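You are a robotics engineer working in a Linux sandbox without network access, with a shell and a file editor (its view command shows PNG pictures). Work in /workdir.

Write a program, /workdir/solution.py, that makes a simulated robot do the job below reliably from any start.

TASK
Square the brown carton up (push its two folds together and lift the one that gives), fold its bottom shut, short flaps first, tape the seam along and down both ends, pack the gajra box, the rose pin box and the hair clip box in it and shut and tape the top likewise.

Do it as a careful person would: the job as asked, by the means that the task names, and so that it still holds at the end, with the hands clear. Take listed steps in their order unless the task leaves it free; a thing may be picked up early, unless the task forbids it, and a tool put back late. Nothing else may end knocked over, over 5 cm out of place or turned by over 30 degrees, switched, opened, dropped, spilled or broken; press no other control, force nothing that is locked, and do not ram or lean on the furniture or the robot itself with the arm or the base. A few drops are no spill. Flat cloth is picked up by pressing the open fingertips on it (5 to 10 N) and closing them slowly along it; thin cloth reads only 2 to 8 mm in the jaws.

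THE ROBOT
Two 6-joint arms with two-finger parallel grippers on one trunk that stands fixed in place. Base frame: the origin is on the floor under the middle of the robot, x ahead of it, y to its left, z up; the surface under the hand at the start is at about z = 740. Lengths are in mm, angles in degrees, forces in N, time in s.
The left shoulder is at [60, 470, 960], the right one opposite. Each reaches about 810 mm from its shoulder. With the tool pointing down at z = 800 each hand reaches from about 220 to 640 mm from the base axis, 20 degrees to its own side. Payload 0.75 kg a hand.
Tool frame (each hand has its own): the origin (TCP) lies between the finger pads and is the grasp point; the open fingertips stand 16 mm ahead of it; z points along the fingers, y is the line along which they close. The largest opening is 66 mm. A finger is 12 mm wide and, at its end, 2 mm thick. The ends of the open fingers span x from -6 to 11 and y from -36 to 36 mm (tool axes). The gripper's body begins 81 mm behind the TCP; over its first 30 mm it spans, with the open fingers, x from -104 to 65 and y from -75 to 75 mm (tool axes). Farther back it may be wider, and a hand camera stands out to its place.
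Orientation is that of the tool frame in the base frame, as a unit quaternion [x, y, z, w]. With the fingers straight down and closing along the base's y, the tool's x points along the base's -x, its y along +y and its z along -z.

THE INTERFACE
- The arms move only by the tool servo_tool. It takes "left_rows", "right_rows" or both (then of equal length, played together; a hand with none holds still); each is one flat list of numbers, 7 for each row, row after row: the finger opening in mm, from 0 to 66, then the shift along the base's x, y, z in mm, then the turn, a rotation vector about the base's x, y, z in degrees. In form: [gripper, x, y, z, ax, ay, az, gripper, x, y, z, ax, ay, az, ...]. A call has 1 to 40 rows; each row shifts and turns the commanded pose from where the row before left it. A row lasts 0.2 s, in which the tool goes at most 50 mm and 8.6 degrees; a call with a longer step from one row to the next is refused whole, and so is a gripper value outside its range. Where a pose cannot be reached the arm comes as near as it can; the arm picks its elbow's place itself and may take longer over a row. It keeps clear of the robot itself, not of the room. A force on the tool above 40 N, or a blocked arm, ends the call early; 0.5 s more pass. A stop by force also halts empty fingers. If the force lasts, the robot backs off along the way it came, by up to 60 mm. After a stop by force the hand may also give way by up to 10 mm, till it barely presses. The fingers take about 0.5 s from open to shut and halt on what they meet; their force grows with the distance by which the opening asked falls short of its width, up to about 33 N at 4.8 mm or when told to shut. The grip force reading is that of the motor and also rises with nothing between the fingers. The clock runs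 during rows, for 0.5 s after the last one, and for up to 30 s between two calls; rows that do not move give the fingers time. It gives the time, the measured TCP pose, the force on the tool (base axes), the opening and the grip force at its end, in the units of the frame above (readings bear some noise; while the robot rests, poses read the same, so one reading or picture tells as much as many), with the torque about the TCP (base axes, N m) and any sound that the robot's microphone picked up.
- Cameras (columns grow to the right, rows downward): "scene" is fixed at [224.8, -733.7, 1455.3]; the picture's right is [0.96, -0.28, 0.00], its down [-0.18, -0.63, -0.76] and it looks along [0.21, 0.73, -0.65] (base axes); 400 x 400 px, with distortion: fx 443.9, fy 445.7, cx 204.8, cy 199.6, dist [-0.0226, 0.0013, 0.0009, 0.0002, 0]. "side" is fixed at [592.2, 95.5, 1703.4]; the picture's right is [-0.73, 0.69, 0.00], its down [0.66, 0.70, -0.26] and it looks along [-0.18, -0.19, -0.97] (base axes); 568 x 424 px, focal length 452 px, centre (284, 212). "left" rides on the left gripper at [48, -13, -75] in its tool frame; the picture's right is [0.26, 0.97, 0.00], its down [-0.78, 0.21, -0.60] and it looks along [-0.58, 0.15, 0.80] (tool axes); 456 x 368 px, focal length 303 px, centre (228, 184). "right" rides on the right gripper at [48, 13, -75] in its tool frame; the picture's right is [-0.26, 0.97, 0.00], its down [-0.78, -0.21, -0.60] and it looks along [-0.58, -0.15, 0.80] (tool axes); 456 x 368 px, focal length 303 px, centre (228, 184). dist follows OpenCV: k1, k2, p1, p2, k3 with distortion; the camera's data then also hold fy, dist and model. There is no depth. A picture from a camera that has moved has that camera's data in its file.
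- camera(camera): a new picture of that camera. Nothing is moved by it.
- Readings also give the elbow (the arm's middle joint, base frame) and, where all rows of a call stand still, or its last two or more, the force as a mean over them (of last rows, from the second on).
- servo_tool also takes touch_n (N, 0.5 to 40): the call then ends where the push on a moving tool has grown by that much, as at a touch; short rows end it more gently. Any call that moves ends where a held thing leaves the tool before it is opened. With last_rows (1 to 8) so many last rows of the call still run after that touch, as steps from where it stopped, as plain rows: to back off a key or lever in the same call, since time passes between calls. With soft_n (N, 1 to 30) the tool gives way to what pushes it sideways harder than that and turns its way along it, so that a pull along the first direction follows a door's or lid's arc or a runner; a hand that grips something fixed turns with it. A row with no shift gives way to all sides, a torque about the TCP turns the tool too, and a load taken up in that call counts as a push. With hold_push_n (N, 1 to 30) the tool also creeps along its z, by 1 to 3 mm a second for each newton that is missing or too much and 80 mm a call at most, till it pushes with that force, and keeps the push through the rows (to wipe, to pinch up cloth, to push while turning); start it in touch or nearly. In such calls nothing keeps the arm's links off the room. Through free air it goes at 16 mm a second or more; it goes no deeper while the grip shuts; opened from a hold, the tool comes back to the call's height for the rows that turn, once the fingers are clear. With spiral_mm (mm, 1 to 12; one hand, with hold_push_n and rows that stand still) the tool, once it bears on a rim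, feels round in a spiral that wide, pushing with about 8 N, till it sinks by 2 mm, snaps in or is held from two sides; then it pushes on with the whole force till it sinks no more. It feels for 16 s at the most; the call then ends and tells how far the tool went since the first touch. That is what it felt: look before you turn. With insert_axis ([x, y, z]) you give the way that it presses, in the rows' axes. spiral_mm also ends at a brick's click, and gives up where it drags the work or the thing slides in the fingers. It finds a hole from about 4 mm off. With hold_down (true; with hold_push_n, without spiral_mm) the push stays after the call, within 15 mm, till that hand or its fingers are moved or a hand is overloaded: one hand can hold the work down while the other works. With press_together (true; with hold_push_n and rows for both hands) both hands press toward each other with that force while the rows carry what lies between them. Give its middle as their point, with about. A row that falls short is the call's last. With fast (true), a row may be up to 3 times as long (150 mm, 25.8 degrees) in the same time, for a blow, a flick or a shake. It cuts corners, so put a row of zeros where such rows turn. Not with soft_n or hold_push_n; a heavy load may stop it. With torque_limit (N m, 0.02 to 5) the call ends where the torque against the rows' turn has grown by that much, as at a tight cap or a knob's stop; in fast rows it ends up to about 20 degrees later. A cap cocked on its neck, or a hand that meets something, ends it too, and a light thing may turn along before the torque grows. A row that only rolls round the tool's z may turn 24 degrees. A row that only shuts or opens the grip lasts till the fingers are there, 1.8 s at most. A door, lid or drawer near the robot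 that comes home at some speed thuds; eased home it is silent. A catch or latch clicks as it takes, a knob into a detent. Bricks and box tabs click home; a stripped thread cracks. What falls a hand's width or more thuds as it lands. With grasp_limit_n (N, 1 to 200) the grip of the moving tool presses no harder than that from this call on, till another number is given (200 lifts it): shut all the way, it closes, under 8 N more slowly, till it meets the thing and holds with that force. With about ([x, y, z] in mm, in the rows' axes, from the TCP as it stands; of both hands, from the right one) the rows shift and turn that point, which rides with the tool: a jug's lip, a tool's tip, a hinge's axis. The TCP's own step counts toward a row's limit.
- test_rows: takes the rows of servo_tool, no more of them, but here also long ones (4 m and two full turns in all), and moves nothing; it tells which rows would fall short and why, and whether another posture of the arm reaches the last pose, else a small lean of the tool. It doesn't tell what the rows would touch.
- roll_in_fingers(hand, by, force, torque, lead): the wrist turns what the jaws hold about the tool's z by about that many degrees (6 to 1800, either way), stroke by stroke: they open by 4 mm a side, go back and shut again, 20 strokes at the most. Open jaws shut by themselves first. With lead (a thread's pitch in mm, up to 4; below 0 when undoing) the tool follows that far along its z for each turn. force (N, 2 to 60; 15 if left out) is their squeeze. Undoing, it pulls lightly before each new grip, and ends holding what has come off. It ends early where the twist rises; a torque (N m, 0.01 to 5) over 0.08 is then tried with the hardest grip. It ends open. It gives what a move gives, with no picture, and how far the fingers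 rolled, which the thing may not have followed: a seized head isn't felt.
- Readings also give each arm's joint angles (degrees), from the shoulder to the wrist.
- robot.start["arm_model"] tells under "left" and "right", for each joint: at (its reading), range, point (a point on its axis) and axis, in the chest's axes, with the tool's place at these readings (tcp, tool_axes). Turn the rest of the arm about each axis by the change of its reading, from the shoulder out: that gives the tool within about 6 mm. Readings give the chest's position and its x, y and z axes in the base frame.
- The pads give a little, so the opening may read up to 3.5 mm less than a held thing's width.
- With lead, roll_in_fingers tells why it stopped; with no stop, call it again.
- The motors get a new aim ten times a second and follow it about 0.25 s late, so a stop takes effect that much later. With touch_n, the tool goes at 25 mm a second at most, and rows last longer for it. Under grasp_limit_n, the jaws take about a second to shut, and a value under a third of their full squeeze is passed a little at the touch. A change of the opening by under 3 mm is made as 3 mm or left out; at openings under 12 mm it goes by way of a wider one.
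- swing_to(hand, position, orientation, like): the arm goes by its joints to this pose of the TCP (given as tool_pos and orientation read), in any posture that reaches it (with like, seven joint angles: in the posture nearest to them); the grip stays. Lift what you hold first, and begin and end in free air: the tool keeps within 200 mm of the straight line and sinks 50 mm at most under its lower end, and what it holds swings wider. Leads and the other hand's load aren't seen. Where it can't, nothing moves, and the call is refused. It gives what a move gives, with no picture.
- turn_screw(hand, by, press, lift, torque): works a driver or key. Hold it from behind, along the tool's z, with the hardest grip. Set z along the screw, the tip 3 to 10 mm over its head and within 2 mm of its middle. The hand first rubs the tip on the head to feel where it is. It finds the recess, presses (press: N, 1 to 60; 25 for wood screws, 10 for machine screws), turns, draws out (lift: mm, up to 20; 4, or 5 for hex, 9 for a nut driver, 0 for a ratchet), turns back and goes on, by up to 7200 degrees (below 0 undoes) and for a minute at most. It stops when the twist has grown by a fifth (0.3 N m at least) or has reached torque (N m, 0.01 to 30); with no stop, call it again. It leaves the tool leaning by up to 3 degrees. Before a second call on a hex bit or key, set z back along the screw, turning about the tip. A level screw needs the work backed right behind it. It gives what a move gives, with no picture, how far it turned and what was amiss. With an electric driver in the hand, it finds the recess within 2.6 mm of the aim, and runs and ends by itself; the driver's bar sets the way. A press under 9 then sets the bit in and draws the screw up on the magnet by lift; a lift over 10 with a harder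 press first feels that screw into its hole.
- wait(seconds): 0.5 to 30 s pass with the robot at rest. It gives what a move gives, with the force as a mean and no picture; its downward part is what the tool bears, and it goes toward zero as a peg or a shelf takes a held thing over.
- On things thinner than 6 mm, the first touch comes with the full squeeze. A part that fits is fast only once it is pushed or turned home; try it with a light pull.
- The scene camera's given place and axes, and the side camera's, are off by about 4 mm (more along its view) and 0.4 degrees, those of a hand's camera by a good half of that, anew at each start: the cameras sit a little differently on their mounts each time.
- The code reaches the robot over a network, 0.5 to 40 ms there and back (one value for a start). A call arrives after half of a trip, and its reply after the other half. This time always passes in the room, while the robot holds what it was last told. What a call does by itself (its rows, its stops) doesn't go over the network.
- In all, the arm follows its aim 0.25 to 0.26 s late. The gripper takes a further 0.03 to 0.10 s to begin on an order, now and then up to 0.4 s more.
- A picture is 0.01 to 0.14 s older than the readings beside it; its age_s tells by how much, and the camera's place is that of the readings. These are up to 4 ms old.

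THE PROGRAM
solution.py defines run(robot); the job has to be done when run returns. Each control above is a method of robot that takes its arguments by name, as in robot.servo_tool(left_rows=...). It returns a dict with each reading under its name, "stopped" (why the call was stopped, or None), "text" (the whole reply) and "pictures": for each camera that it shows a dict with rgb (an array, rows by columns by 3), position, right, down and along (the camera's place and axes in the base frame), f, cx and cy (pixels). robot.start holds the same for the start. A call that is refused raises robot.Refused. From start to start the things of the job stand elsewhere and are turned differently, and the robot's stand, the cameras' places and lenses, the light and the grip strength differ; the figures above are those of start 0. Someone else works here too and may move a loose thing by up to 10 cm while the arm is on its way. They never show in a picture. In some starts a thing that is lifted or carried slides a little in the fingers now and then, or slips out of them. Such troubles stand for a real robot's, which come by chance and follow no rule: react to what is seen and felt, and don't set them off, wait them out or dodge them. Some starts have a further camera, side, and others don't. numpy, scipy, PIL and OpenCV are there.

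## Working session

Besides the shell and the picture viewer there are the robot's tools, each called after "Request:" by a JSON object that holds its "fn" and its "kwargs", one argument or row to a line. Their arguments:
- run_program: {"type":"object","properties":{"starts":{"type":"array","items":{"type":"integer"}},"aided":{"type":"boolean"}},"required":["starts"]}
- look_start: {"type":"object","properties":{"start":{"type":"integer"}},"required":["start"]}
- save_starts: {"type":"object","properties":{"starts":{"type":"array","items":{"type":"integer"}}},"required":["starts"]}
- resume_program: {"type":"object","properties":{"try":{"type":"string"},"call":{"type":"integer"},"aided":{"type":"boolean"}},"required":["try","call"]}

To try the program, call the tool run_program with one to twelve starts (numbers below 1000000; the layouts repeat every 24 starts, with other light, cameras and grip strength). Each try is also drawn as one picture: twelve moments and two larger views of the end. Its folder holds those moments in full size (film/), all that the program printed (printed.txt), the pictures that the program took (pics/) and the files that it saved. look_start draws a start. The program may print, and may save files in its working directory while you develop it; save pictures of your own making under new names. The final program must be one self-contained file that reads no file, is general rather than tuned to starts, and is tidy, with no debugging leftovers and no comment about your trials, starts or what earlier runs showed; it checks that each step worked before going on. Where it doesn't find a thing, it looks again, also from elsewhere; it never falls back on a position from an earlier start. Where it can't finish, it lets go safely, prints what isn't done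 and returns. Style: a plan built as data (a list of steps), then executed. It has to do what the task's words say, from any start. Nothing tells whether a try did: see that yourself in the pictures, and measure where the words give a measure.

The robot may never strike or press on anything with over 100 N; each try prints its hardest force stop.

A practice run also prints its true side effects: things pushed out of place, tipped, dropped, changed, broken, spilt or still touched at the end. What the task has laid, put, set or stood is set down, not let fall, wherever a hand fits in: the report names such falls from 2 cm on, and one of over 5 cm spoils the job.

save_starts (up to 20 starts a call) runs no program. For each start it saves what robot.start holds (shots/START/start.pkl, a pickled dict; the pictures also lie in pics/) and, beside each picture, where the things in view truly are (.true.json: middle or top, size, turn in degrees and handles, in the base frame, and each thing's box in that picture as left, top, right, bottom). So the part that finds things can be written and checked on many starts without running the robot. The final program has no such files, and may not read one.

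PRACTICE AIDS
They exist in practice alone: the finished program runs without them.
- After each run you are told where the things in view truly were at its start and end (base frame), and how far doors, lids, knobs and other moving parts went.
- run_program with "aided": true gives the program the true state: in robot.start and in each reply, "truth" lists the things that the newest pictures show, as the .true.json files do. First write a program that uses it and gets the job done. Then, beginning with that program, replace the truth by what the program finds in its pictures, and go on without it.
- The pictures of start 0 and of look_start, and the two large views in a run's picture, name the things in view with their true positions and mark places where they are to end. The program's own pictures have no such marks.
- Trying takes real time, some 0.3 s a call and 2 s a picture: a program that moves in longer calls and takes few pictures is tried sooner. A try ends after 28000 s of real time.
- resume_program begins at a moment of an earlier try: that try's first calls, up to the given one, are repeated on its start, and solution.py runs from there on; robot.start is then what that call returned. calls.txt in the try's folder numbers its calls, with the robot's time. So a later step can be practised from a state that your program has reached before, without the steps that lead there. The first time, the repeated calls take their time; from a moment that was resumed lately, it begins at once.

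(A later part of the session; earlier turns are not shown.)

```bash
cd /workdir && sed -n 1,420p src/job.py
```

```text
# ---------------------------------------------------------------- the job

SEAM_YAW, FOLD_YAW = 162.0, 150.0
GUN_WEIGHT = Z * 3.3
# postures of the right arm that turn the gun nose down and pass the straight wrist
TURNING = [vec(5, -5, 92, 0, 70, 0), vec(5, -5, 92, 0, 22, 0), vec(5, -5, 92, 0, -22, 0), vec(10, -5, 90, -60, -26, 60)]


class Job:
    def __init__(self, robot):
        self.rig = Rig(robot)
        self.eyes = Eyes(self.rig)
        self.carton = self.gun = self.leaflet = None
        self.boxes, self.packed, self.furniture, self.rests = {}, [], [], {}
        self.front = self.edge = self.gun_grip = self.gun_hold = None
        self.attempt = 0

    # ------------------------------------------------------------ moving

    def obstacles(self, *without):
        things = [self.carton, self.gun, self.leaflet, *self.boxes.values()]
        return self.furniture + [block for thing in things if thing and not any(thing is other for other in without)
                                 for block in thing.blocks()]

    def other_arm(self, hand):
        other = HANDS[hand == "left"]
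        return arm_blocks(other, self.rig.q[other])

    def must(self, **move):
        if not self.rig.move(**move):
            raise Trouble(f"a move ended early ({self.rig.reading['stopped'] or 'out of reach'})")

    def glide(self, hand, stops, opening, push):
        """Takes a hand by its joints through these postures."""
        path = joint_path(hand, [self.rig.q[hand]] + stops)
        self.must(**{hand: [Way(*chain(hand, q)[:2], opening, push) for q in path]}, step=45, turn=8, rest=1, free=0.7)

    def go(self, hand, way, without=(), load=None):
        """Takes a hand through free air to a waypoint, round what is known to be in the way."""
        opening = self.rig.goal[hand].grip if way.grip is None else way.grip
        if self.rig.q[hand][4] < 0:
            self.rig.swing(hand, self.rig.q[hand] * vec(1, 1, 1, 0, 0, 0) + vec(0, -20, 0, 0, 40, 0))
        first, last = self.rig.q[hand], joints(hand, way.tip, way.R)
        stops = route(hand, first, last, self.obstacles(*without) + self.other_arm(hand), opening, load)
        self.glide(hand, stops[1:], opening, way.push)

    def rest(self, *hands):
        for hand in hands or HANDS:
            if np.linalg.norm(self.rig.goal[hand].tip - self.rests[hand].tip) > 20:
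                self.go(hand, self.rests[hand])

    def back_off(self, hand, distance, opening=None):
        self.rig.shift(hand, -self.rig.goal[hand].R[:, 2] * distance, opening, step=15)

    def pinch(self, hand):
        self.rig.grip(hand, 0)
        if not 1 < self.rig.width(hand) < 9:
            raise Trouble("the fingers did not get the card")

    def pick(self, hand, options, what, *without):
        found = choose(hand, options, self.obstacles(*without) + self.other_arm(hand))
        if found is None:
            raise Trouble(f"the {hand} hand cannot get at {what}")
        return found

    # ------------------------------------------------------------ looking

    def find_box(self, name, views=None):
        views = views or self.eyes.views()
        found = self.eyes.search(views, [Box(0, 0, yaw, name, BOXES[name]) for yaw in (0, 45, 90, 135)],
                                 ((190, 800), (-480, 330)))
        if not found:
            raise Trouble(f"the {name} is not to be seen")
        self.boxes[name] = found
        return found

    def find_gun(self, views=None):
        views = views or self.eyes.views()
        guesses = [Gun(*(az(yaw) * along)[:2], yaw) for yaw in (-20, 20) for along in (-35, 60)]
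        found = self.eyes.search(views, guesses, ((200, 700), (-690, -280)))
        if not found:
            raise Trouble("the tape gun is not to be seen")
        self.gun = found
        return found

    def find_carton(self, *keys, **changes):
        """Fits the carton near where it should be."""
        found = self.eyes.refine(self.eyes.views(), replace(self.carton, **changes), ("x", "y", "yaw") + keys, 12)
        if not found:
            raise Trouble("the carton is not where it should be")
        self.carton = found
        return found

    def take_stock(self, views):
        """Finds all things and the table's edges."""
        eyes = self.eyes
        self.leaflet = eyes.find_leaflet(views)
        self.carton = eyes.search(views, [Carton(0, 0, yaw) for yaw in (-120, -90, -60)], ((250, 560), (-420, 60)))
        if not self.carton:
            raise Trouble("the flat carton is not to be seen")
        self.carton.yaw = wrap(self.carton.yaw + 90, 180) - 90
        self.find_gun(views)
        leftmost = max(self.find_box(name, views).y for name in BOXES)
        self.edge = eyes.find_edge(views, 90, np.arange(leftmost + 20, 360, 2), np.arange(-760, -320, 5))
        self.front = -eyes.find_edge(views, 180, np.arange(-350, -170, 2), np.arange(20, 760, 5) - self.edge)
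        self.furniture = [Block((self.front + 400, self.edge - 600, TABLE - 50), np.eye(3), (800, 1200, 100)),
                          Block((20, 0, 780), np.eye(3), (300, 1200, 100))]

    def survey(self):
        for hand in HANDS:
            self.rests[hand] = self.eyes.out_of_view(hand)
            self.go(hand, self.rests[hand])
        self.take_stock(self.eyes.views())

    def look_round(self, hand, target):
        """Pictures of a place from four postures of an arm that differ as much as may be."""
        options, taken = [], [vec(55, 20, 70, 0, 90, 55)]
        for roll, tilt, turn in product(range(0, 360, 30), (0, 25, 50), (0, -35, 35)):
            R = leaning(rot(Z, turn) @ level(target - SHOULDER[hand]), tilt) @ rot(Z, roll)
            sight = R @ vec(-0.58, -0.15 * MIRROR[hand], 0.8)
            way = Way(target - sight * 330 - R @ vec(48, 13 * MIRROR[hand], -91), R, 66)
            q = joints(hand, way.tip, R)
            if way.tip[2] > 840 and sight[2] < -0.6 and abs(q[3]) < 125 and ease(hand, [way], self.obstacles()) > 18:
                options.append(q)
        for _ in range(4):
            taken.append(max(options, key=lambda q: min(np.linalg.norm((q - p) * vec(1, 1, 1, 1, 1.5, 0.5)) for p in taken)))
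        views = []
        for q in sorted(taken[1:], key=lambda q: q[5]):
            self.go(hand, Way(*chain(hand, q)[:2], 66))
            self.rig.move(**{hand: self.rig.goal[hand]}, free=0.1)
            views.append(self.eyes.view(hand))
        self.rest(hand)
        return views

    def calibrate(self):
        """The hands are not quite where they read, nor the cameras where they are said to be."""
        near = sorted(self.boxes.values(), key=lambda box: box.x)[:2]
        targets = {"left": (near[0].at() + near[1].at() + self.carton.at(-120)) / 3, "right": self.carton.at(-30)}
        close = [view for hand in HANDS for view in self.look_round(hand, targets[hand])]
        views, still = self.eyes.views(), []
        for thing in (self.carton, *self.boxes.values()):
            now = self.eyes.refine(views, thing)
            if now and now.apart(thing) < 8:
                still.append(now)
            elif thing is self.carton:
                self.eyes.first = []
                self.take_stock(views)
                raise Trouble("the carton was moved")
        self.eyes.calibrate(self.eyes.first + close + views, still)
        self.eyes.first = []
        self.take_stock(views)
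        self.eyes.learn_background(views, self.carton)

    # ------------------------------------------------------------ where the work is done

    def squeeze_spot(self):
        x = min(max(420, self.front + 100), self.leaflet.x - 135)
        return Carton(x, min(self.gun.y + 305, self.edge - 385), -84)

    def fold_spot(self, y=-165):
        y = min(max(y, self.gun.y + 265), self.edge - 275)
        return Carton(min(max(370, self.front + 105), self.leaflet.x - 160), y, FOLD_YAW, "bottom up", 90)

    def pack_spot(self):
        return replace(self.fold_spot(), y=max(self.gun.y + 190, -235), yaw=SEAM_YAW, stance="upright")

    def seam_spot(self):
        upright = self.carton.stance == "upright"
        x = min(max(376 if upright else 350, self.front + 108), self.leaflet.x - 172)
        return Carton(x, min(-25, self.edge - 185), SEAM_YAW, "upright" if upright else "bottom up", 90)

    def work_area(self):
        flat, seam = self.squeeze_spot(), self.seam_spot()
        return [self.carton.block(0, 0, TABLE, (360, 250, 50)), flat.block(0, 0, TABLE, (360, 250, 50)),
                flat.block(-235, 0, TABLE, (140, 110, 50)), seam.block(0, 0, TABLE, (250, 190, 50))]

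    # ------------------------------------------------------------ the small boxes

    def grips(self, box, depth=20):
        for turn, tilt, along, side in product((0, 180), (0, 15, 30, 42, -15), (0, -15), (0, -10, 10)):
            turned = replace(box, yaw=box.yaw + turn)
            way = box_grip(turned, tilt, along, side, depth)
            yield (abs(tilt) / 8 + abs(along) / 4 + abs(side) / 2, [way.shifted(Z * 50, 66), way.shifted(0, 66)],
                   (turned, dict(tilt=tilt, along=along, side=side, depth=depth)))

    def pull_closer(self, box):
        """Drags a box that cannot be gripped where it lies toward the left shoulder."""
        top, others = box.at(z=TABLE + box.size[2]), self.obstacles(box)
        for hand in HANDS:
            options = []
            for heading, tilt in product(range(60, 200, 15), (30, 42)):
                moved = replace(box, x=box.x + 70 * cos(heading), y=box.y + 70 * sin(heading))
                way = Way(top, leaning(level(top - SHOULDER[hand]), tilt), 24, -Z * 6)
                ways = [way.shifted(Z * 40, 24), way, way.shifted(az(heading) * 70, 24, way.push + az(heading) * 2)]
                if self.is_free(moved, others[2:], 3):
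                    options.append((abs(wrap(heading - azimuth(SHOULDER["left"] - top))) / 5, ways, ways))
            ways = choose(hand, options, others)
            if ways:
                self.go(hand, ways[0])
                self.must(**{hand: ways[1:] + [ways[2].shifted(Z * 50)]}, step=8)
                return self.rest(hand)
        raise Trouble(f"neither hand gets at the {box.name}")

    def take_box(self, hand, name, choices):
        """Grips and lifts a box. Returns it, turned as the grip takes it, and the grip."""
        for attempt in range(5):
            box = self.find_box(name)
            found = choose(hand, choices(box), self.obstacles(box))
            if not found:
                self.pull_closer(box)
                continue
            turned, grip = found
            self.go(hand, box_grip(turned, **grip).shifted(Z * 45, 66))
            seen = self.eyes.close_look(hand, turned)
            if not seen:
                self.rest(hand)
                continue
            way = box_grip(seen, **grip)
            self.must(**{hand: [way.shifted(Z * 35), way]}, step=8, rest=1)
            self.rig.move(**{hand: way.shifted(0, 0)}, rest=7, options={"grasp_limit_n": 9})
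            if abs(self.rig.width(hand) - box.size[1]) < 7:
                self.must(**{hand: way.shifted(Z * 55)}, step=10)
                return seen, {**grip, "side": 0}
            self.must(**{hand: [way.shifted(0, 66)] * 3 + [way.shifted(Z * 55)]}, step=10)
            self.rest(hand)
        raise Trouble(f"the {name} could not be gripped")

    def load(self, box, grip):
        way = box_grip(box, **grip)
        return (box.corners() - way.tip) @ way.R

    def put_box(self, hand, box, grip):
        way = box_grip(box, **grip)
        self.go(hand, way.shifted(Z * 50), [self.boxes[box.name]], self.load(box, grip))
        self.must(**{hand: way.shifted(-Z)}, step=8, rest=1)
        self.release(hand, 66)
        self.must(**{hand: way.shifted(Z * 55)}, step=12)
        self.boxes[box.name] = box

    def release(self, hand, opening):
        self.rig.move(**{hand: self.rig.goal[hand].shifted(0, opening)}, rest=3, options={"grasp_limit_n": 200})

    def is_free(self, box, blocks, gap):
        rim = np.array([box.at(a * box.size[0] / 2, b * box.size[1] / 2, TABLE + 4)
                        for a in np.linspace(-1, 1, 7) for b in (-1, 1)])
        return (rim[:, 0].min() > self.front + 4 and rim[:, 1].max() < self.edge - 4
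                and all(block.distance(rim).min() > gap for block in blocks))

    def parking(self, box, grip):
        """A place for a box at the table's left edge, out of the way of the work."""
        others = self.obstacles(self.boxes[box.name])[2:]
        area, options = self.work_area(), []
        for x, inward, yaw in product(np.arange(30, 480, 10), (32, 40, 55, 70, 100, 130), range(0, 360, 30)):
            spot = replace(box, x=self.front + x, y=self.edge - inward, yaw=yaw)
            if self.is_free(spot, area, 0) and self.is_free(spot, others, 14):
                way = box_grip(spot, **grip)
                options.append((x / 20 + inward / 6, [way.shifted(Z * 50, 66), way.shifted(0, 66)], spot))
        return choose("left", options, self.obstacles(self.boxes[box.name]))

    def clear_table(self):
        """Moves the boxes that lie where the carton will be worked on, or out of reach."""
        for attempt in range(10):
            boxes = sorted(self.boxes.values(), key=lambda box: box.x)
            in_the_way = [box for box in boxes
                          if min(block.distance(box.corners()).min() for block in self.work_area()) < -4]
            far = [box for box in boxes if not choose("left", self.grips(box), self.obstacles(*boxes))]
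            if in_the_way:
                box, grip = self.take_box("left", in_the_way[0].name, self.grips)
                self.put_box("left", self.parking(box, grip) or box, grip)
                self.rest("left")
            elif far:
                self.pull_closer(far[0])
                self.find_box(far[0].name)
            else:
                return
        raise Trouble("there is no room for the boxes")

    # ------------------------------------------------------------ squaring up

    def slide_flat(self):
        """Drags the flat carton under both hands to where its folds can be reached."""
        goal = self.squeeze_spot()
        for attempt in range(4):
            carton = self.find_carton()
            if carton.apart(goal) < 14:
                return
            paths = {}
            for hand, end in zip(HANDS, (-1, 1)):
                options = []
                for along, across, tilt, turn in product((110, 145), (0, -45, -85), (0, 15, 30, 42), (0, -30, 30)):
                    a, b = (c.at(along * end, across, TABLE + 7) for c in (carton, goal))
                    way = Way(a, leaning(rot(Z, turn) @ level(a - SHOULDER[hand]), tilt), 0, -Z * 9)
                    pull = way.push + unit(b - a + 1e-3) * 3
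                    ways = [way.shifted(Z * 40, 0), way, way.shifted(0, 0, pull), way.shifted(b - a, 0, pull),
                            way.shifted(b - a, 0, way.push), way.shifted(b - a + Z * 40, 0)]
                    options.append((tilt / 10 + abs(turn) / 15 + along / 30 - across / 30, ways, ways))
                paths[hand] = self.pick(hand, options, "the flat carton", carton)
                self.go(hand, paths[hand][0])
            self.must(**{hand: path[1:] for hand, path in paths.items()}, step=7)
            self.carton = goal
            self.rest()
        raise Trouble("the flat carton does not slide into place")

    def squeeze_open(self):
        """Holds the left fold, pushes the right fold toward it and lifts it past square. The flat carton gives only
        when it is pushed right at its creases, so the height of the right one is measured from the table."""
        rig, carton = self.rig, self.find_carton()
        _, e, _, k = carton.frame()
        fold = carton.at(-170, 0, TABLE + 3)
        lift = min((rot(k, -12) @ tool(-Z, e * roll) for roll in (1, -1)), key=lambda R: abs(joints("right", fold, R)[5]))
        finger = lift[:, 1] * np.sign(lift[:, 1] @ e) * 30

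        def stop(angle, force, roll, pitch):
            R = rot(e, pitch) @ rot(k, np.interp(angle, (30, 100), (30, 42))) @ tool(-Z, -e * roll)
            return Way(fold + e * 2, R, 0, e * force - Z * 3)

        def lifter(angle, force, height=0):
            corner = fold + e * (LENGTH + 1 + WIDTH * cos(angle)) + Z * (WIDTH * sin(angle) + height)
            return Way(corner - finger, lift, 60, -unit(corner - fold) * force)

        roll, pitch = self.pick("left", [(abs(pitch) / 5, [stop(0, 0, roll, pitch).shifted(Z * z - e * 14) for z in (60, 5)],
                                         (roll, pitch)) for roll in (1, -1) for pitch in (0, 8, 16)], "the fold", carton)
        first = {"left": stop(0, 0, roll, pitch).shifted(-e * 16, 0, -Z * 2), "right": lifter(0, 0).shifted(e * 22 - Z, 60, -Z * 3)}
        for hand in HANDS:
            self.go(hand, first[hand].shifted(Z * 50, first[hand].grip))
        self.must(**first, step=6, rest=2)
        crease = rig.pose("right")[0][2] + 7 + (0, -2, 2)[self.attempt % 3]
        height = crease - lifter(2, 0).tip[2]
        for gap in (20, 16, 13, 10):
            self.must(left=stop(0, 1, roll, pitch), right=lifter(2, 0, height).shifted(e * gap), step=4, rest=1)
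            height += crease - rig.pose("right")[0][2]
        force = 13 + 1.5 * min(self.attempt, 2)
        for arc in (((2, 3), (2, 6)), ((5, 9),), ((9, force),), ((22, force), (35, 10), (50, 7), (70, 5), (85, 4), (100, 4))):
            self.must(left=[stop(*step, roll, pitch) for step in arc], right=[lifter(*step, height) for step in arc], step=4, rest=1)
        rig.move(right=rig.goal["right"], rest=10)
        back = (85, 70, 55, 40)
        self.must(right=[lifter(angle, 0, 3) for angle in back[:2]] + [lifter(70, 0, 8).shifted(e * 45), lifter(70, 0, 70).shifted(e * 50)],
                  left=[stop(100, 0, roll, pitch)] * 3 + [stop(60, 0, roll, pitch).shifted(Z * 60 - e * 50)], step=7)
        self.carton = replace(carton, shear=55)
        self.carton.x, self.carton.y, _ = fold + e * (100 + WIDTH / 2 * cos(55))
        self.rest()
        if self.find_carton("shear").shear < 35:
            raise Trouble("the carton did not open")

    def stand_up(self):
        """Pinches the upper wall through the open end and turns the carton up onto its top flaps."""
        carton = self.find_carton("shear")
        hinge, axes = wall_frame(carton)
        e, _, k = axes.T
        spot = self.fold_spot()
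        goal = Carton(spot.x + 10, min(-120, self.edge - 260), -90, "bottom up", carton.shear + 6)
        end, end_axes = wall_frame(goal)
        options = []
        for along, turn, roll in product((0, -25, -50), (0, -12, -24, 12), (1, -1)):
            R = tool(rot(Z, turn) @ -k, Z * roll)
            held = Way(hinge + e * along - k * 6 + Z * CARD / 2, R)
            ways = [Way(held.tip - R[:, 2] * back + Z * up, rot(np.cross(Z, R[:, 2]), tilt) @ R, 64)
                    for back, up, tilt in ((100, 6, 36), (62, 0, 25), (0, 0, 7))]
            pose = carried(held, (hinge, axes))
            middle, last = carton.frame()[0], goal.frame()[0]
            for f, height in ((0, 25), (0.2, 62), (0.45, 45), (0.75, 35), (1, 18), (1, 0)):
                A = slerp(axes, end_axes, f)
                centre = middle + (last - middle) * min(1, f / 0.45) + Z * height
                ways.append(pose(centre + A @ axes.T @ (hinge - middle) * vec(1, 1, 1), A))
            ways[-1].tip[2] = ways[-2].tip[2] - 18
            options.append((abs(along) / 12 + abs(turn) / 6, ways, ways))
        ways = self.pick("right", options, "the carton's open end", carton)
        self.go("right", ways[0])
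        self.must(right=ways[1:3], step=10, rest=1)
        self.pinch("right")
        self.must(right=ways[3:], step=10, turn=4, rest=2)
        self.carton = goal

    def bend_square(self):
        """While the right hand holds a long wall, the left one pushes the carton past square, so that it stays so."""
        for reach in (140, 146, 150, 150):
            carton = self.find_carton("shear")
            if carton.shear > 85:
                break
            hinge, axes = wall_frame(carton)
            e, n, _ = axes.T
            corner = (hinge - e * LENGTH / 2) * vec(1, 1, 0) + Z * 850
            options = []
            for turn, tilt, roll in product((0, -15, 15, -30), (58, 50, 66), (0, 180)):
                R, ways = leaning(rot(Z, turn) @ e, tilt) @ rot(Z, roll), []
                for angle in np.linspace(carton.shear, reach, 6):
                    s = e * cos(angle) + n * sin(angle)
                    out = np.cross(Z, s)
                    ways.append(Way(corner - s * 110 + out * (CARD + 5), R, 0, -out * np.interp(angle, (70, 130), (3, 8))))
                ways = [ways[0].shifted(-e * 45, 0)] + ways
                options.append((abs(turn) / 10 + abs(tilt - 58) / 4, ways, ways))
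            ways = self.pick("left", options, "the short wall", carton)
            self.go("left", ways[0])
            self.must(left=ways[1:], step=5, rest=20)
            self.must(left=[way.shifted(0) for way in ways[-2::-1]], step=10)
            self.carton = replace(carton, shear=86)
            self.carton.x, self.carton.y, _ = hinge - (e * cos(86) + n * sin(86)) * WIDTH / 2
            self.rest("left")
        if abs(carton.shear - 90) > 8:
            raise Trouble("the carton does not stay square")
        self.carry(self.fold_spot(), self.rig.goal["right"])

    def carry(self, goal, held, lift=14):
        """Takes the pinched carton to a place, either way round, and lets go."""
        pose, options = carried(held, (self.carton.at(), rot(Z, self.carton.yaw))), []
        for turn in wrap(goal.yaw - self.carton.yaw + vec(0, 180)):
            ways = [pose(self.carton.at() + (goal.at() - self.carton.at()) * f + Z * lift,
                         rot(Z, self.carton.yaw + turn * f)) for f in np.linspace(0, 1, 5)]
            ways.append(ways[-1].shifted(-Z * (lift + 1)))
            options.append((abs(turn) / 10, ways, ways))
        self.must(right=self.pick("right", options, "the carton's next place", self.carton), step=10, turn=4, rest=1)
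        self.release("right", 45)
        self.back_off("right", 100)
        self.carton = replace(self.carton, x=goal.x, y=goal.y, yaw=goal.yaw)

    def hold_right_flap(self, goal, height):
        """Pinches the right long flap from above, down to this height over its crease, ready to carry it to a place."""
        carton, options = self.carton, []
        hinge, out = carton.hinge("right")
```

```bash
cd /workdir && sed -n 420,820p src/job.py
```

```text
        hinge, out = carton.hinge("right")
        for roll in (1, -1):
            way = Way(hinge + out * CARD / 2 + Z * height, tool(-Z, out * roll), 45)
            last = carried(way, (carton.at(), rot(Z, carton.yaw)))(goal.at(), rot(Z, goal.yaw))
            options.append((0, [way.shifted(Z * (92 - height), 45), way, last], way))
        way = self.pick("right", options, "the long flap", carton)
        self.go("right", way.shifted(Z * (92 - height), 45))
        self.must(right=way, step=12)
        self.pinch("right")
        return way

    def bring_to(self, goal):
        """Slides the standing carton to a place."""
        for attempt in range(3):
            if self.find_carton().apart(goal) < 25:
                return
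            self.carry(goal, self.hold_right_flap(goal, 22), 4 if self.packed else 12)
            self.rest("right")
        raise Trouble("the carton does not get to its place")

    # ------------------------------------------------------------ the flaps

    def fold_short_flaps(self):
        self.rest()
        for side in SHORT:
            self.fold_short_flap(side)

    def fold_short_flap(self, side):
        """Bends the flap in by its top, then opens the fingers so that the outer one presses it past flat."""
        carton = self.find_carton()
        hinge, out = carton.hinge(side)
        axis = np.cross(out, Z)

        def at(R, angle, radius, tilt, gap, opening=None):
            bent, tilted, share = rot(axis, angle), rot(axis, tilt), min(angle / 30, 1)
            tip = hinge - R[:, 0] * 22 + bent @ (Z * radius + out * CARD) - tilted @ out * gap / 2 - Z * 5 * share
            return Way(tip, tilted @ R, gap if opening is None else opening, -Z * 4 * share)

        bending = [(angle, 42, angle, CARD, 0) for angle in (15, 30, 45, 55)]
        pressing = [(57, 42, 53, 14), (60, 42, 50, 18), (63, 42, 43, 26), (66, 41, 35, 34), (69, 40, 27, 46),
                    (90, 37, 22, 46), (100, 35, 10, 46), (110, 35, 0, 46), (120, 38, 0, 46), (132, 44, 0, 46)]
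        leaving = [(90, 36, 0, 46), (50, 75, 0, 46), (20, 115, 0, 46)]
        rolls = [tool(-Z, out * roll) for roll in (1, -1)]
        R = self.pick("right", [(0, [at(R, *step) for step in bending + pressing + leaving], R) for R in rolls],
                      "a short flap", carton)
        start = at(R, 0, 42, 0, CARD, 55)
        self.go("right", start.shifted(Z * 50, 55))
        self.must(right=start, step=12)
        self.pinch("right")
        self.rig.move(right=[at(R, *step) for step in bending], step=4, turn=4, rest=1)
        self.must(right=[at(R, *step) for step in pressing], step=4, turn=4, rest=15)
        self.must(right=[at(R, *step).shifted(0) for step in leaving], step=10)
        setattr(self.carton, side, 70)
        self.rest("right")

    def shut_long_flaps(self):
        """The right hand holds the short flaps down while the left one bends its long flap over them. Then the right
        hand pushes the other one shut, and the left one ends up holding both."""
        rig = self.rig
        self.bring_to(self.seam_spot())
        carton = self.carton
        hinge, o = carton.hinge("left")
        t, middle = az(carton.yaw), carton.at(z=hinge[2])
        R = tool(-Z * cos(60) - t * sin(60), o)

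        def side(angle, opening=0, back=0, force=3):
            bent, share = rot(np.cross(o, Z), angle), np.clip(angle / 30, 0, 1)
            tip = hinge + bent @ (t * 55 + Z * 32 + o * CARD / 2 - R[:, 2] * back) - Z * 3 * share
            return Way(tip, rot(np.cross(o, Z), max(angle, -12)) @ R, opening, -Z * force * share - o * max(force - 3, 0))

        def pusher(angle, force=0, off=0):
            normal = -o * cos(angle) + Z * sin(angle)
            tip = middle - o * WIDTH / 2 - t * 3 + (Z * cos(angle) + o * sin(angle)) * 50 + normal * (7 + off)
            return Way(tip, leaning(o, 35) @ HALF_TURN, 66, -normal * force)

        def straddle(height, across, force):
            return Way(middle + t * 78 + Z * (4 + height) + o * across, leaning(-t, 28), 66, -Z * force)

        presser = Way(middle - o * 10 - Z * 20, leaning(o, 15) @ HALF_TURN, 66)
        above = presser.shifted(-presser.R[:, 2] * 105, 66)
        self.go("right", above)
        self.go("left", side(carton.left, 44, 68))
        self.must(right=presser, left=side(carton.left, 44), step=10, rest=1)
        if carton.left < -15:
            self.must(left=[side(angle, 24) for angle in np.linspace(carton.left, 0, 5)], step=5, turn=4)
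        self.pinch("left")
        self.must(left=[side(angle) for angle in (0, 10, 20, 30, 40, 52)], step=5, turn=4, rest=1)
        self.must(right=[above, pusher(0, 0, 30).shifted(Z * 50), pusher(0, 0, 25)], step=15)
        self.must(right=[pusher(0), pusher(0, 6), pusher(20, 8), pusher(40, 9)],
                  left=[side(52), side(52, force=7), side(52, force=8)], step=6)
        self.must(right=[pusher(60, 10), pusher(78, 11), pusher(93, 12)], left=[side(52, force=7), side(52, force=5), side(52)], step=6, rest=2)
        rig.move(left=side(50, 22, force=0), rest=2)
        self.must(left=side(48, 22, 70, 0).shifted(Z * 6), step=12)
        self.must(left=[rig.goal["left"].shifted(Z * 50), straddle(85, 22, 0).shifted(t * 30, 66), straddle(65, 22, 0)])
        self.must(left=[straddle(43, 14, 4), straddle(32, 3, 6), straddle(17, -3, 9), straddle(0, -2, 13), straddle(0, 0, 15)], step=6, rest=2)
        self.must(right=[pusher(93, 0, 40).shifted(-o * 20), pusher(93, 0, 90).shifted(-o * 130)], step=15)
        self.carton = replace(carton, near=90, far=90, left=90, right=90)
        self.rest("right")
        self.find_carton()

    # ------------------------------------------------------------ the tape

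    def take_gun(self):
        """Grips the handle from above, the hand's small camera toward the nose, and lets the gun hang."""
        for attempt in range(4):
            gun = self.find_gun()
            tip, R = gun.at(-43, -18, TABLE + 3), rot(Z, gun.yaw) @ DOWN @ HALF_TURN
            roll = joints("right", tip, R)[5]
            way = Way(tip, R @ rot(Z, np.clip(roll, -167, 167) - roll), 55)
            self.gun_grip = self.gun_grip or way
            self.go("right", way.shifted(Z * 70, 55))
            if not self.still_there(gun):
                self.rest("right")
                continue
            self.must(right=way, step=10, rest=1)
            self.rig.grip("right", 0, 5)
            if self.holds_gun():
                self.rig.move(right=way.shifted(Z * 160, push=GUN_WEIGHT), step=12)
            if self.holds_gun():
                self.glide("right", TURNING[:2], 0, GUN_WEIGHT)
                self.rig.swing("right", TURNING[2], GUN_WEIGHT)
                return self.glide("right", TURNING[3:], 0, GUN_WEIGHT)
            self.release("right", 55)
            self.back_off("right", 80)
            self.rest("right")
        raise Trouble("the tape gun could not be gripped")

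    def still_there(self, thing):
        return True

    def holds_gun(self):
        return 14 < self.rig.width("right") < 28

    def put_gun(self):
        way = self.gun_grip
        above = way.shifted(Z * 160)
        self.glide("right", TURNING[:1:-1], 0, GUN_WEIGHT)
        self.rig.swing("right", TURNING[1], GUN_WEIGHT)
        self.glide("right", [TURNING[0], joints("right", above.tip, above.R)], 0, GUN_WEIGHT)
        self.must(right=[way.shifted(Z * 25, 0, GUN_WEIGHT), way.shifted(0, 0)], step=8, rest=2)
        self.release("right", 55)
        self.back_off("right", 80)
        self.rest("right")

    def roller(self, along, height, lean, aside=0):
        """The waypoint that puts the gun's roller over the seam, along and above its middle."""
        carton, G = self.carton, gun_axes(az(self.carton.yaw), lean)
        place = carton.at(along, aside, carton.hinge("left")[0][2] + CARD + height)
        return Way(place + G @ self.gun_hold.tip, G @ self.gun_hold.R, 0, GUN_WEIGHT)

    def aim_gun(self, find):
        """The gun pivots in the fingers, so where its roller is has to be seen."""
        for height in (45, 32, 32, 32):
            way = self.roller(-70, height, 15)
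            self.must(right=way, step=12, turn=4, rest=1, free=0.7)
            expected = Nose(*self.carton.at(-70)[:2], self.carton.yaw, self.carton.hinge("left")[0][2] + CARD + height, 15)
            nose = find(expected)
            if nose:
                G = nose.axes()
                self.gun_hold = Way(G.T @ (way.tip - nose.at(0, nose.aside, nose.z)), G.T @ way.R)
                if height < 40 and max(abs(nose.aside), abs(nose.swing), abs(nose.z - expected.z)) < 8:
                    return
        raise Trouble("the gun's roller does not get over the seam")

    def roll(self, *places, aside=0, step=6):
        """Takes the roller through places given as along, height and lean. Returns how often tape unrolled."""
        before = self.rig.rips
        self.must(right=[self.roller(*place, aside) for place in places], step=step, turn=4, rest=1)
        return self.rig.rips - before

    def roll_top(self, stations, aside=0):
        """Sets the roller down on the seam and rolls it through these places, keeping up the pressure."""
        self.roll((stations[0], 45, 18), aside=aside, step=14)
        height, rips = 4, 0
        for along in stations[:-1]:
            for attempt in range(5):
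                rips += self.roll((along, height, 18), aside=aside)
                lack = 13 - self.rig.lag("right")[2]
                height = max(height - np.clip(lack, -4, 7), -22)
                if lack < 3:
                    break
        rips += self.roll((stations[-1], height, 18), aside=aside)
        self.roll((stations[-1], 45, 18), aside=aside, step=10)
        return rips

    def roll_wall(self, end, low, lean, aside):
        """Presses the roller on a short wall until the gun begins to pry the fingers open, and rolls it up."""
        rig, rips = self.rig, 0
        self.roll((end * 145, 45, lean), (end * 145, low, lean), aside=aside, step=12)
        shut = rig.width("right")
        for along in end * np.arange(105, 45, -7):
            rips += self.roll((along, low, lean), aside=aside)
            if rig.width("right") > shut + 2:
                break
        for height in range(low + 10, 50, 10):
            heard = self.roll((along, height, lean), aside=aside)
            if rig.lag("right") @ az(self.carton.yaw) * end < 11:
                break
            rips += heard
        self.roll((end * 100, 60, lean), aside=aside, step=10)
        return rips

    def until_taped(self, part, least, stroke):
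        for aside in (0, -20, 20, 0, -35, 35):
            if stroke(aside) >= least:
                return
        raise Trouble(f"the tape does not stick to the {part}")

    def tack_seam(self):
        """Tapes a patch over the seam, so that the left hand can go over to holding the carton from the side."""
        rig = self.rig
        find = self.eyes.sight_along(self.carton)
        self.take_gun()
        self.gun_hold = Way(vec(-192, 44, -28), rot(Z, -6) @ DOWN @ HALF_TURN)
        ready = self.roller(-70, 60, 15)
        self.glide("right", [joints("right", ready.tip, ready.R, TURNING[3])], 0, GUN_WEIGHT)
        self.aim_gun(find)
        self.until_taped("seam", 2, lambda aside: self.roll_top((-65, -10), aside))
        self.roll((-145, 55, -5), step=12)
        self.must(left=rig.goal["left"].shifted(Z * 50), step=12)
        hinge, o = self.carton.hinge("left")
        hold = Way(hinge + Z * CARD - o * 18, leaning(-o, 52), 50, -Z * 12)
        self.go("left", hold.shifted(Z * 40 + o * 15, 50))
        self.must(left=hold, step=6, rest=2)

    def tape_seam(self):
        self.find_carton()
        self.until_taped("far wall", 2, lambda aside: self.roll_wall(-1, -24, -18, aside))
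        self.until_taped("seam's far end", 2, lambda aside: self.roll_top((-60, -122), aside))
        self.until_taped("seam", 7, lambda aside: self.roll_top((-70, -25, 20, 65, 125), aside))
        self.until_taped("near wall", 2, lambda aside: self.roll_wall(1, -30, 67, aside))
        self.roll((40, 90, 25), step=12)

    def end_taping(self):
        self.must(left=self.rig.goal["left"].shifted(Z * 60 + self.carton.hinge("left")[1] * 30), step=12)
        self.put_gun()
        self.rest("left")

    # ------------------------------------------------------------ turning over and packing

    def push_aside(self):
        """Pushes the shut carton to the right, where both hands get at its long walls."""
        for attempt in range(4):
            carton = self.find_carton()
            distance = carton.y - self.fold_spot(-110).y
            if distance < 20:
                return
            o = carton.hinge("left")[1]
            way = Way(carton.at(z=850) + o * 78, leaning(-o, 50), 66)
            ways = [way.shifted(o * 25, 66), way.shifted(-Y * distance, 66)]
            self.go("left", ways[0])
            self.must(left=[way, ways[1], ways[1].shifted(o * 30)], step=6)
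            self.carton.y -= distance
            self.rest("left")
        raise Trouble("the carton does not slide")

    def turn_over(self):
        """Clamps the long walls between both hands and rolls the carton over."""
        carton, goal = self.find_carton(), self.fold_spot()
        o, middle, height = carton.hinge("left")[1], carton.at(z=829), 826
        shift = (goal.at() - carton.at()) * vec(1, 0, 0)
        best = (-np.inf, None)
        for way_round, rolls in product((1, -1), product((1, -1), repeat=2)):
            paths = {}
            for hand, side, roll in zip(HANDS, (1, -1), rolls):
                def at(gap, force, z, angle, f=0):
                    tip = (middle + shift * f + o * side * (WIDTH / 2 + CARD + gap)) * vec(1, 1, 0) + Z * z
                    return Way(tip, rot(o, angle * way_round) @ tool(-o * side, Z * roll), 22, -o * side * force)
                paths[hand] = ([at(22, 0, 829, 0), at(0, 8, 829, 0), at(0, 8, 865, 0)]
                               + [at(0, 8, 895, angle, angle / 180) for angle in range(20, 161, 20)]
                               + [at(0, 8, 865, 180, 1), at(0, 8, height, 180, 1), at(25, 0, height, 180, 1)])
            best = max(best, (min(margin(hand, paths[hand]) for hand in HANDS), paths), key=lambda option: option[0])
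        paths = best[1]
        for hand in HANDS:
            self.go(hand, paths[hand][0])
        self.must(**{hand: path[1] for hand, path in paths.items()}, step=4, rest=3)
        self.must(**{hand: path[2:-1] for hand, path in paths.items()}, step=8, turn=5, rest=2)
        self.must(**{hand: path[-1] for hand, path in paths.items()}, step=3, rest=1)
        self.carton = Carton(goal.x, carton.y, carton.yaw, "upright", 90)
        self.rest()
        self.find_carton()

    def bend_left_flap(self, tilts, stroke, leave):
        """Strokes the left flap with the left fingertips. The stroke and the way back are given outward and upward
        from the crease, the stroke with its push."""
        (hinge, o), options = self.carton.hinge("left"), []
        for turn, tilt in product((0, 15, 30, -15), tilts):
            R = leaning(rot(Z, turn) @ -o, tilt)
            ways = [Way(hinge + o * a + Z * b, R, 0, o * c + Z * d) for a, b, c, d in stroke]
            options.append((abs(turn) / 10 + abs(tilt - tilts[0]) / 5, ways, ways))
        ways = self.pick("left", options, "the long flap", self.carton)
        self.go("left", ways[0])
        self.must(left=ways[1:], step=5, rest=15)
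        self.must(left=[Way(hinge + o * a + Z * b, ways[0].R) for a, b in leave], step=10)

    def open_flap(self):
        """Bends the left long flap outward to make room for the hand."""
        self.find_carton()
        hold = self.hold_right_flap(self.pack_spot(), -8)
        self.bend_left_flap((35, 45, 25), ((-15, 95, 0, 0), (-25, 50, 0, 0), (5, 42, 2, 0), (30, 28, 2, -2),
                                           (42, 5, 0, -4), (42, -18, 0, -4)), ((42, 27), (42, 82)))
        self.carton.left = -60
        self.rest("left")
        self.carry(self.pack_spot(), hold)
        self.rest("right")
        self.find_carton("left")

    def raise_flap(self):
        """Pushes the left long flap back up against the folded short ones."""
        self.find_carton()
        hold = self.hold_right_flap(self.seam_spot(), 15)
        self.bend_left_flap((65, 55), ((110, -15, 0, 0), (52, -12, 0, 0), (50, 12, -1, 1), (35, 36, -2, 1),
                                       (5, 48, -3, 0), (-12, 48, -4, 0)), ((30, 48), (85, 55)))
        self.carton.left = -15
        self.rest("left")
        self.carry(self.seam_spot(), hold, 4)
        self.rest("right")
        self.find_carton("left")

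    def hand_over(self, name):
        """The left hand sets a box down beside the carton, where the right one can grip it."""
        for attempt in range(4):
            box = self.find_box(name)
            others = self.obstacles(box)
            if choose("right", self.packing_grips(box), others):
                return
            box, grip = self.take_box("left", name, self.grips)
            options = []
            for x, inside, yaw in product(np.arange(30, 200, 15), (15, 30, 45, 70), range(0, 360, 20)):
                y = SHOULDER["right"][1] + np.sqrt((597 - inside)**2 - (self.front + x - SHOULDER["right"][0])**2)
                spot = replace(box, x=self.front + x, y=y, yaw=yaw)
                if self.is_free(spot, others[2:], 12):
                    value = max(ease("right", [way.shifted(shift, 66) for shift in (X * 8, Y * 8, -Y * 12)], others)
                                for _, (_, way), _ in self.packing_grips(spot))
                    way = box_grip(spot, **grip)
                    options.append((2 * (24 - value), [way.shifted(Z * 50, 66), way.shifted(0, 66)], spot))
            self.put_box("left", choose("left", options, others) or box, grip)
            self.rest("left")
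        raise Trouble(f"the {name} does not get to the right hand")

    def pack(self, name, slot):
        """Puts a box in crosswise. At the carton's ends the hand has to tilt."""
        carton = self.find_carton()
        box, grip = self.take_box("right", name, self.packing_grips)
        t, o = az(carton.yaw), carton.hinge("left")[1]
        upright = box_grip(replace(box, x=carton.x, y=carton.y, yaw=azimuth(o), foot=TABLE + 2 * CARD), **grip)
        seat = Way(upright.tip + t * 57 * slot + Z * (10 * abs(slot) + 3) + o * ((WIDTH - box.size[0]) / 2 - 13),
                   rot(np.cross(Z, t), -25 * slot) @ upright.R)
        up = seat.R[:, 2] / seat.R[2, 2]
        ways = [seat.shifted(up * height + o * across)
                for height, across in ((185, 24), (145, 24), (105, 0), (50, 0), (30, 0), (15, 0), (0, 0))]
        self.go("right", ways[0], [self.boxes[name]], self.load(box, grip))
        self.must(right=ways[1:4], step=7, rest=1)
        for way in ways[4:]:
            self.must(right=way, step=6, rest=1)
            if self.rig.lag("right")[2] > 13:
                break
        self.release("right", min(box.size[1] + 12, 66))
        self.must(right=[way.shifted(0) for way in ways[3::-1]], step=12)
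        self.packed.append(self.boxes.pop(name))
        self.rest("right")

    def packing_grips(self, box):
        for turn in (0, 180):
            turned, grip = replace(box, yaw=box.yaw + turn), dict(tilt=0, along=12, side=0, depth=15)
            way = box_grip(turned, **grip)
            yield 0, [way.shifted(Z * 50, 66), way.shifted(0, 66)], (turned, grip)


PLAN = [
    ("look over the table", Job.survey),
    ("calibrate the hands and cameras", Job.calibrate),
    ("move the boxes out of the way", Job.clear_table),
    ("slide the flat carton into place", Job.slide_flat),
    ("push the folds together", Job.squeeze_open),
    ("stand the carton up", Job.stand_up),
    ("square the carton", Job.bend_square),
    ("fold the bottom's short flaps", Job.fold_short_flaps),
    ("shut the bottom's long flaps", Job.shut_long_flaps),
    ("tack the bottom's seam", Job.tack_seam),
    ("tape the bottom", Job.tape_seam),
    ("put the tape gun back", Job.end_taping),
    ("push the carton aside", Job.push_aside),
    ("turn the carton over", Job.turn_over),
    ("open a long flap wide", Job.open_flap),
    ("hand the gajra box over", Job.hand_over, "gajra box"),
    ("pack the gajra box", Job.pack, "gajra box", -1),
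    ("hand the hair clip box over", Job.hand_over, "hair clip box"),
    ("pack the hair clip box", Job.pack, "hair clip box", 1),
    ("hand the rose pin box over", Job.hand_over, "rose pin box"),
    ("pack the rose pin box", Job.pack, "rose pin box", 0),
    ("fold the top's short flaps", Job.fold_short_flaps),
    ("raise the long flap again", Job.raise_flap),
    ("shut the top's long flaps", Job.shut_long_flaps),
    ("tack the top's seam", Job.tack_seam),
    ("tape the top", Job.tape_seam),
    ("put the tape gun back", Job.end_taping),
]
```

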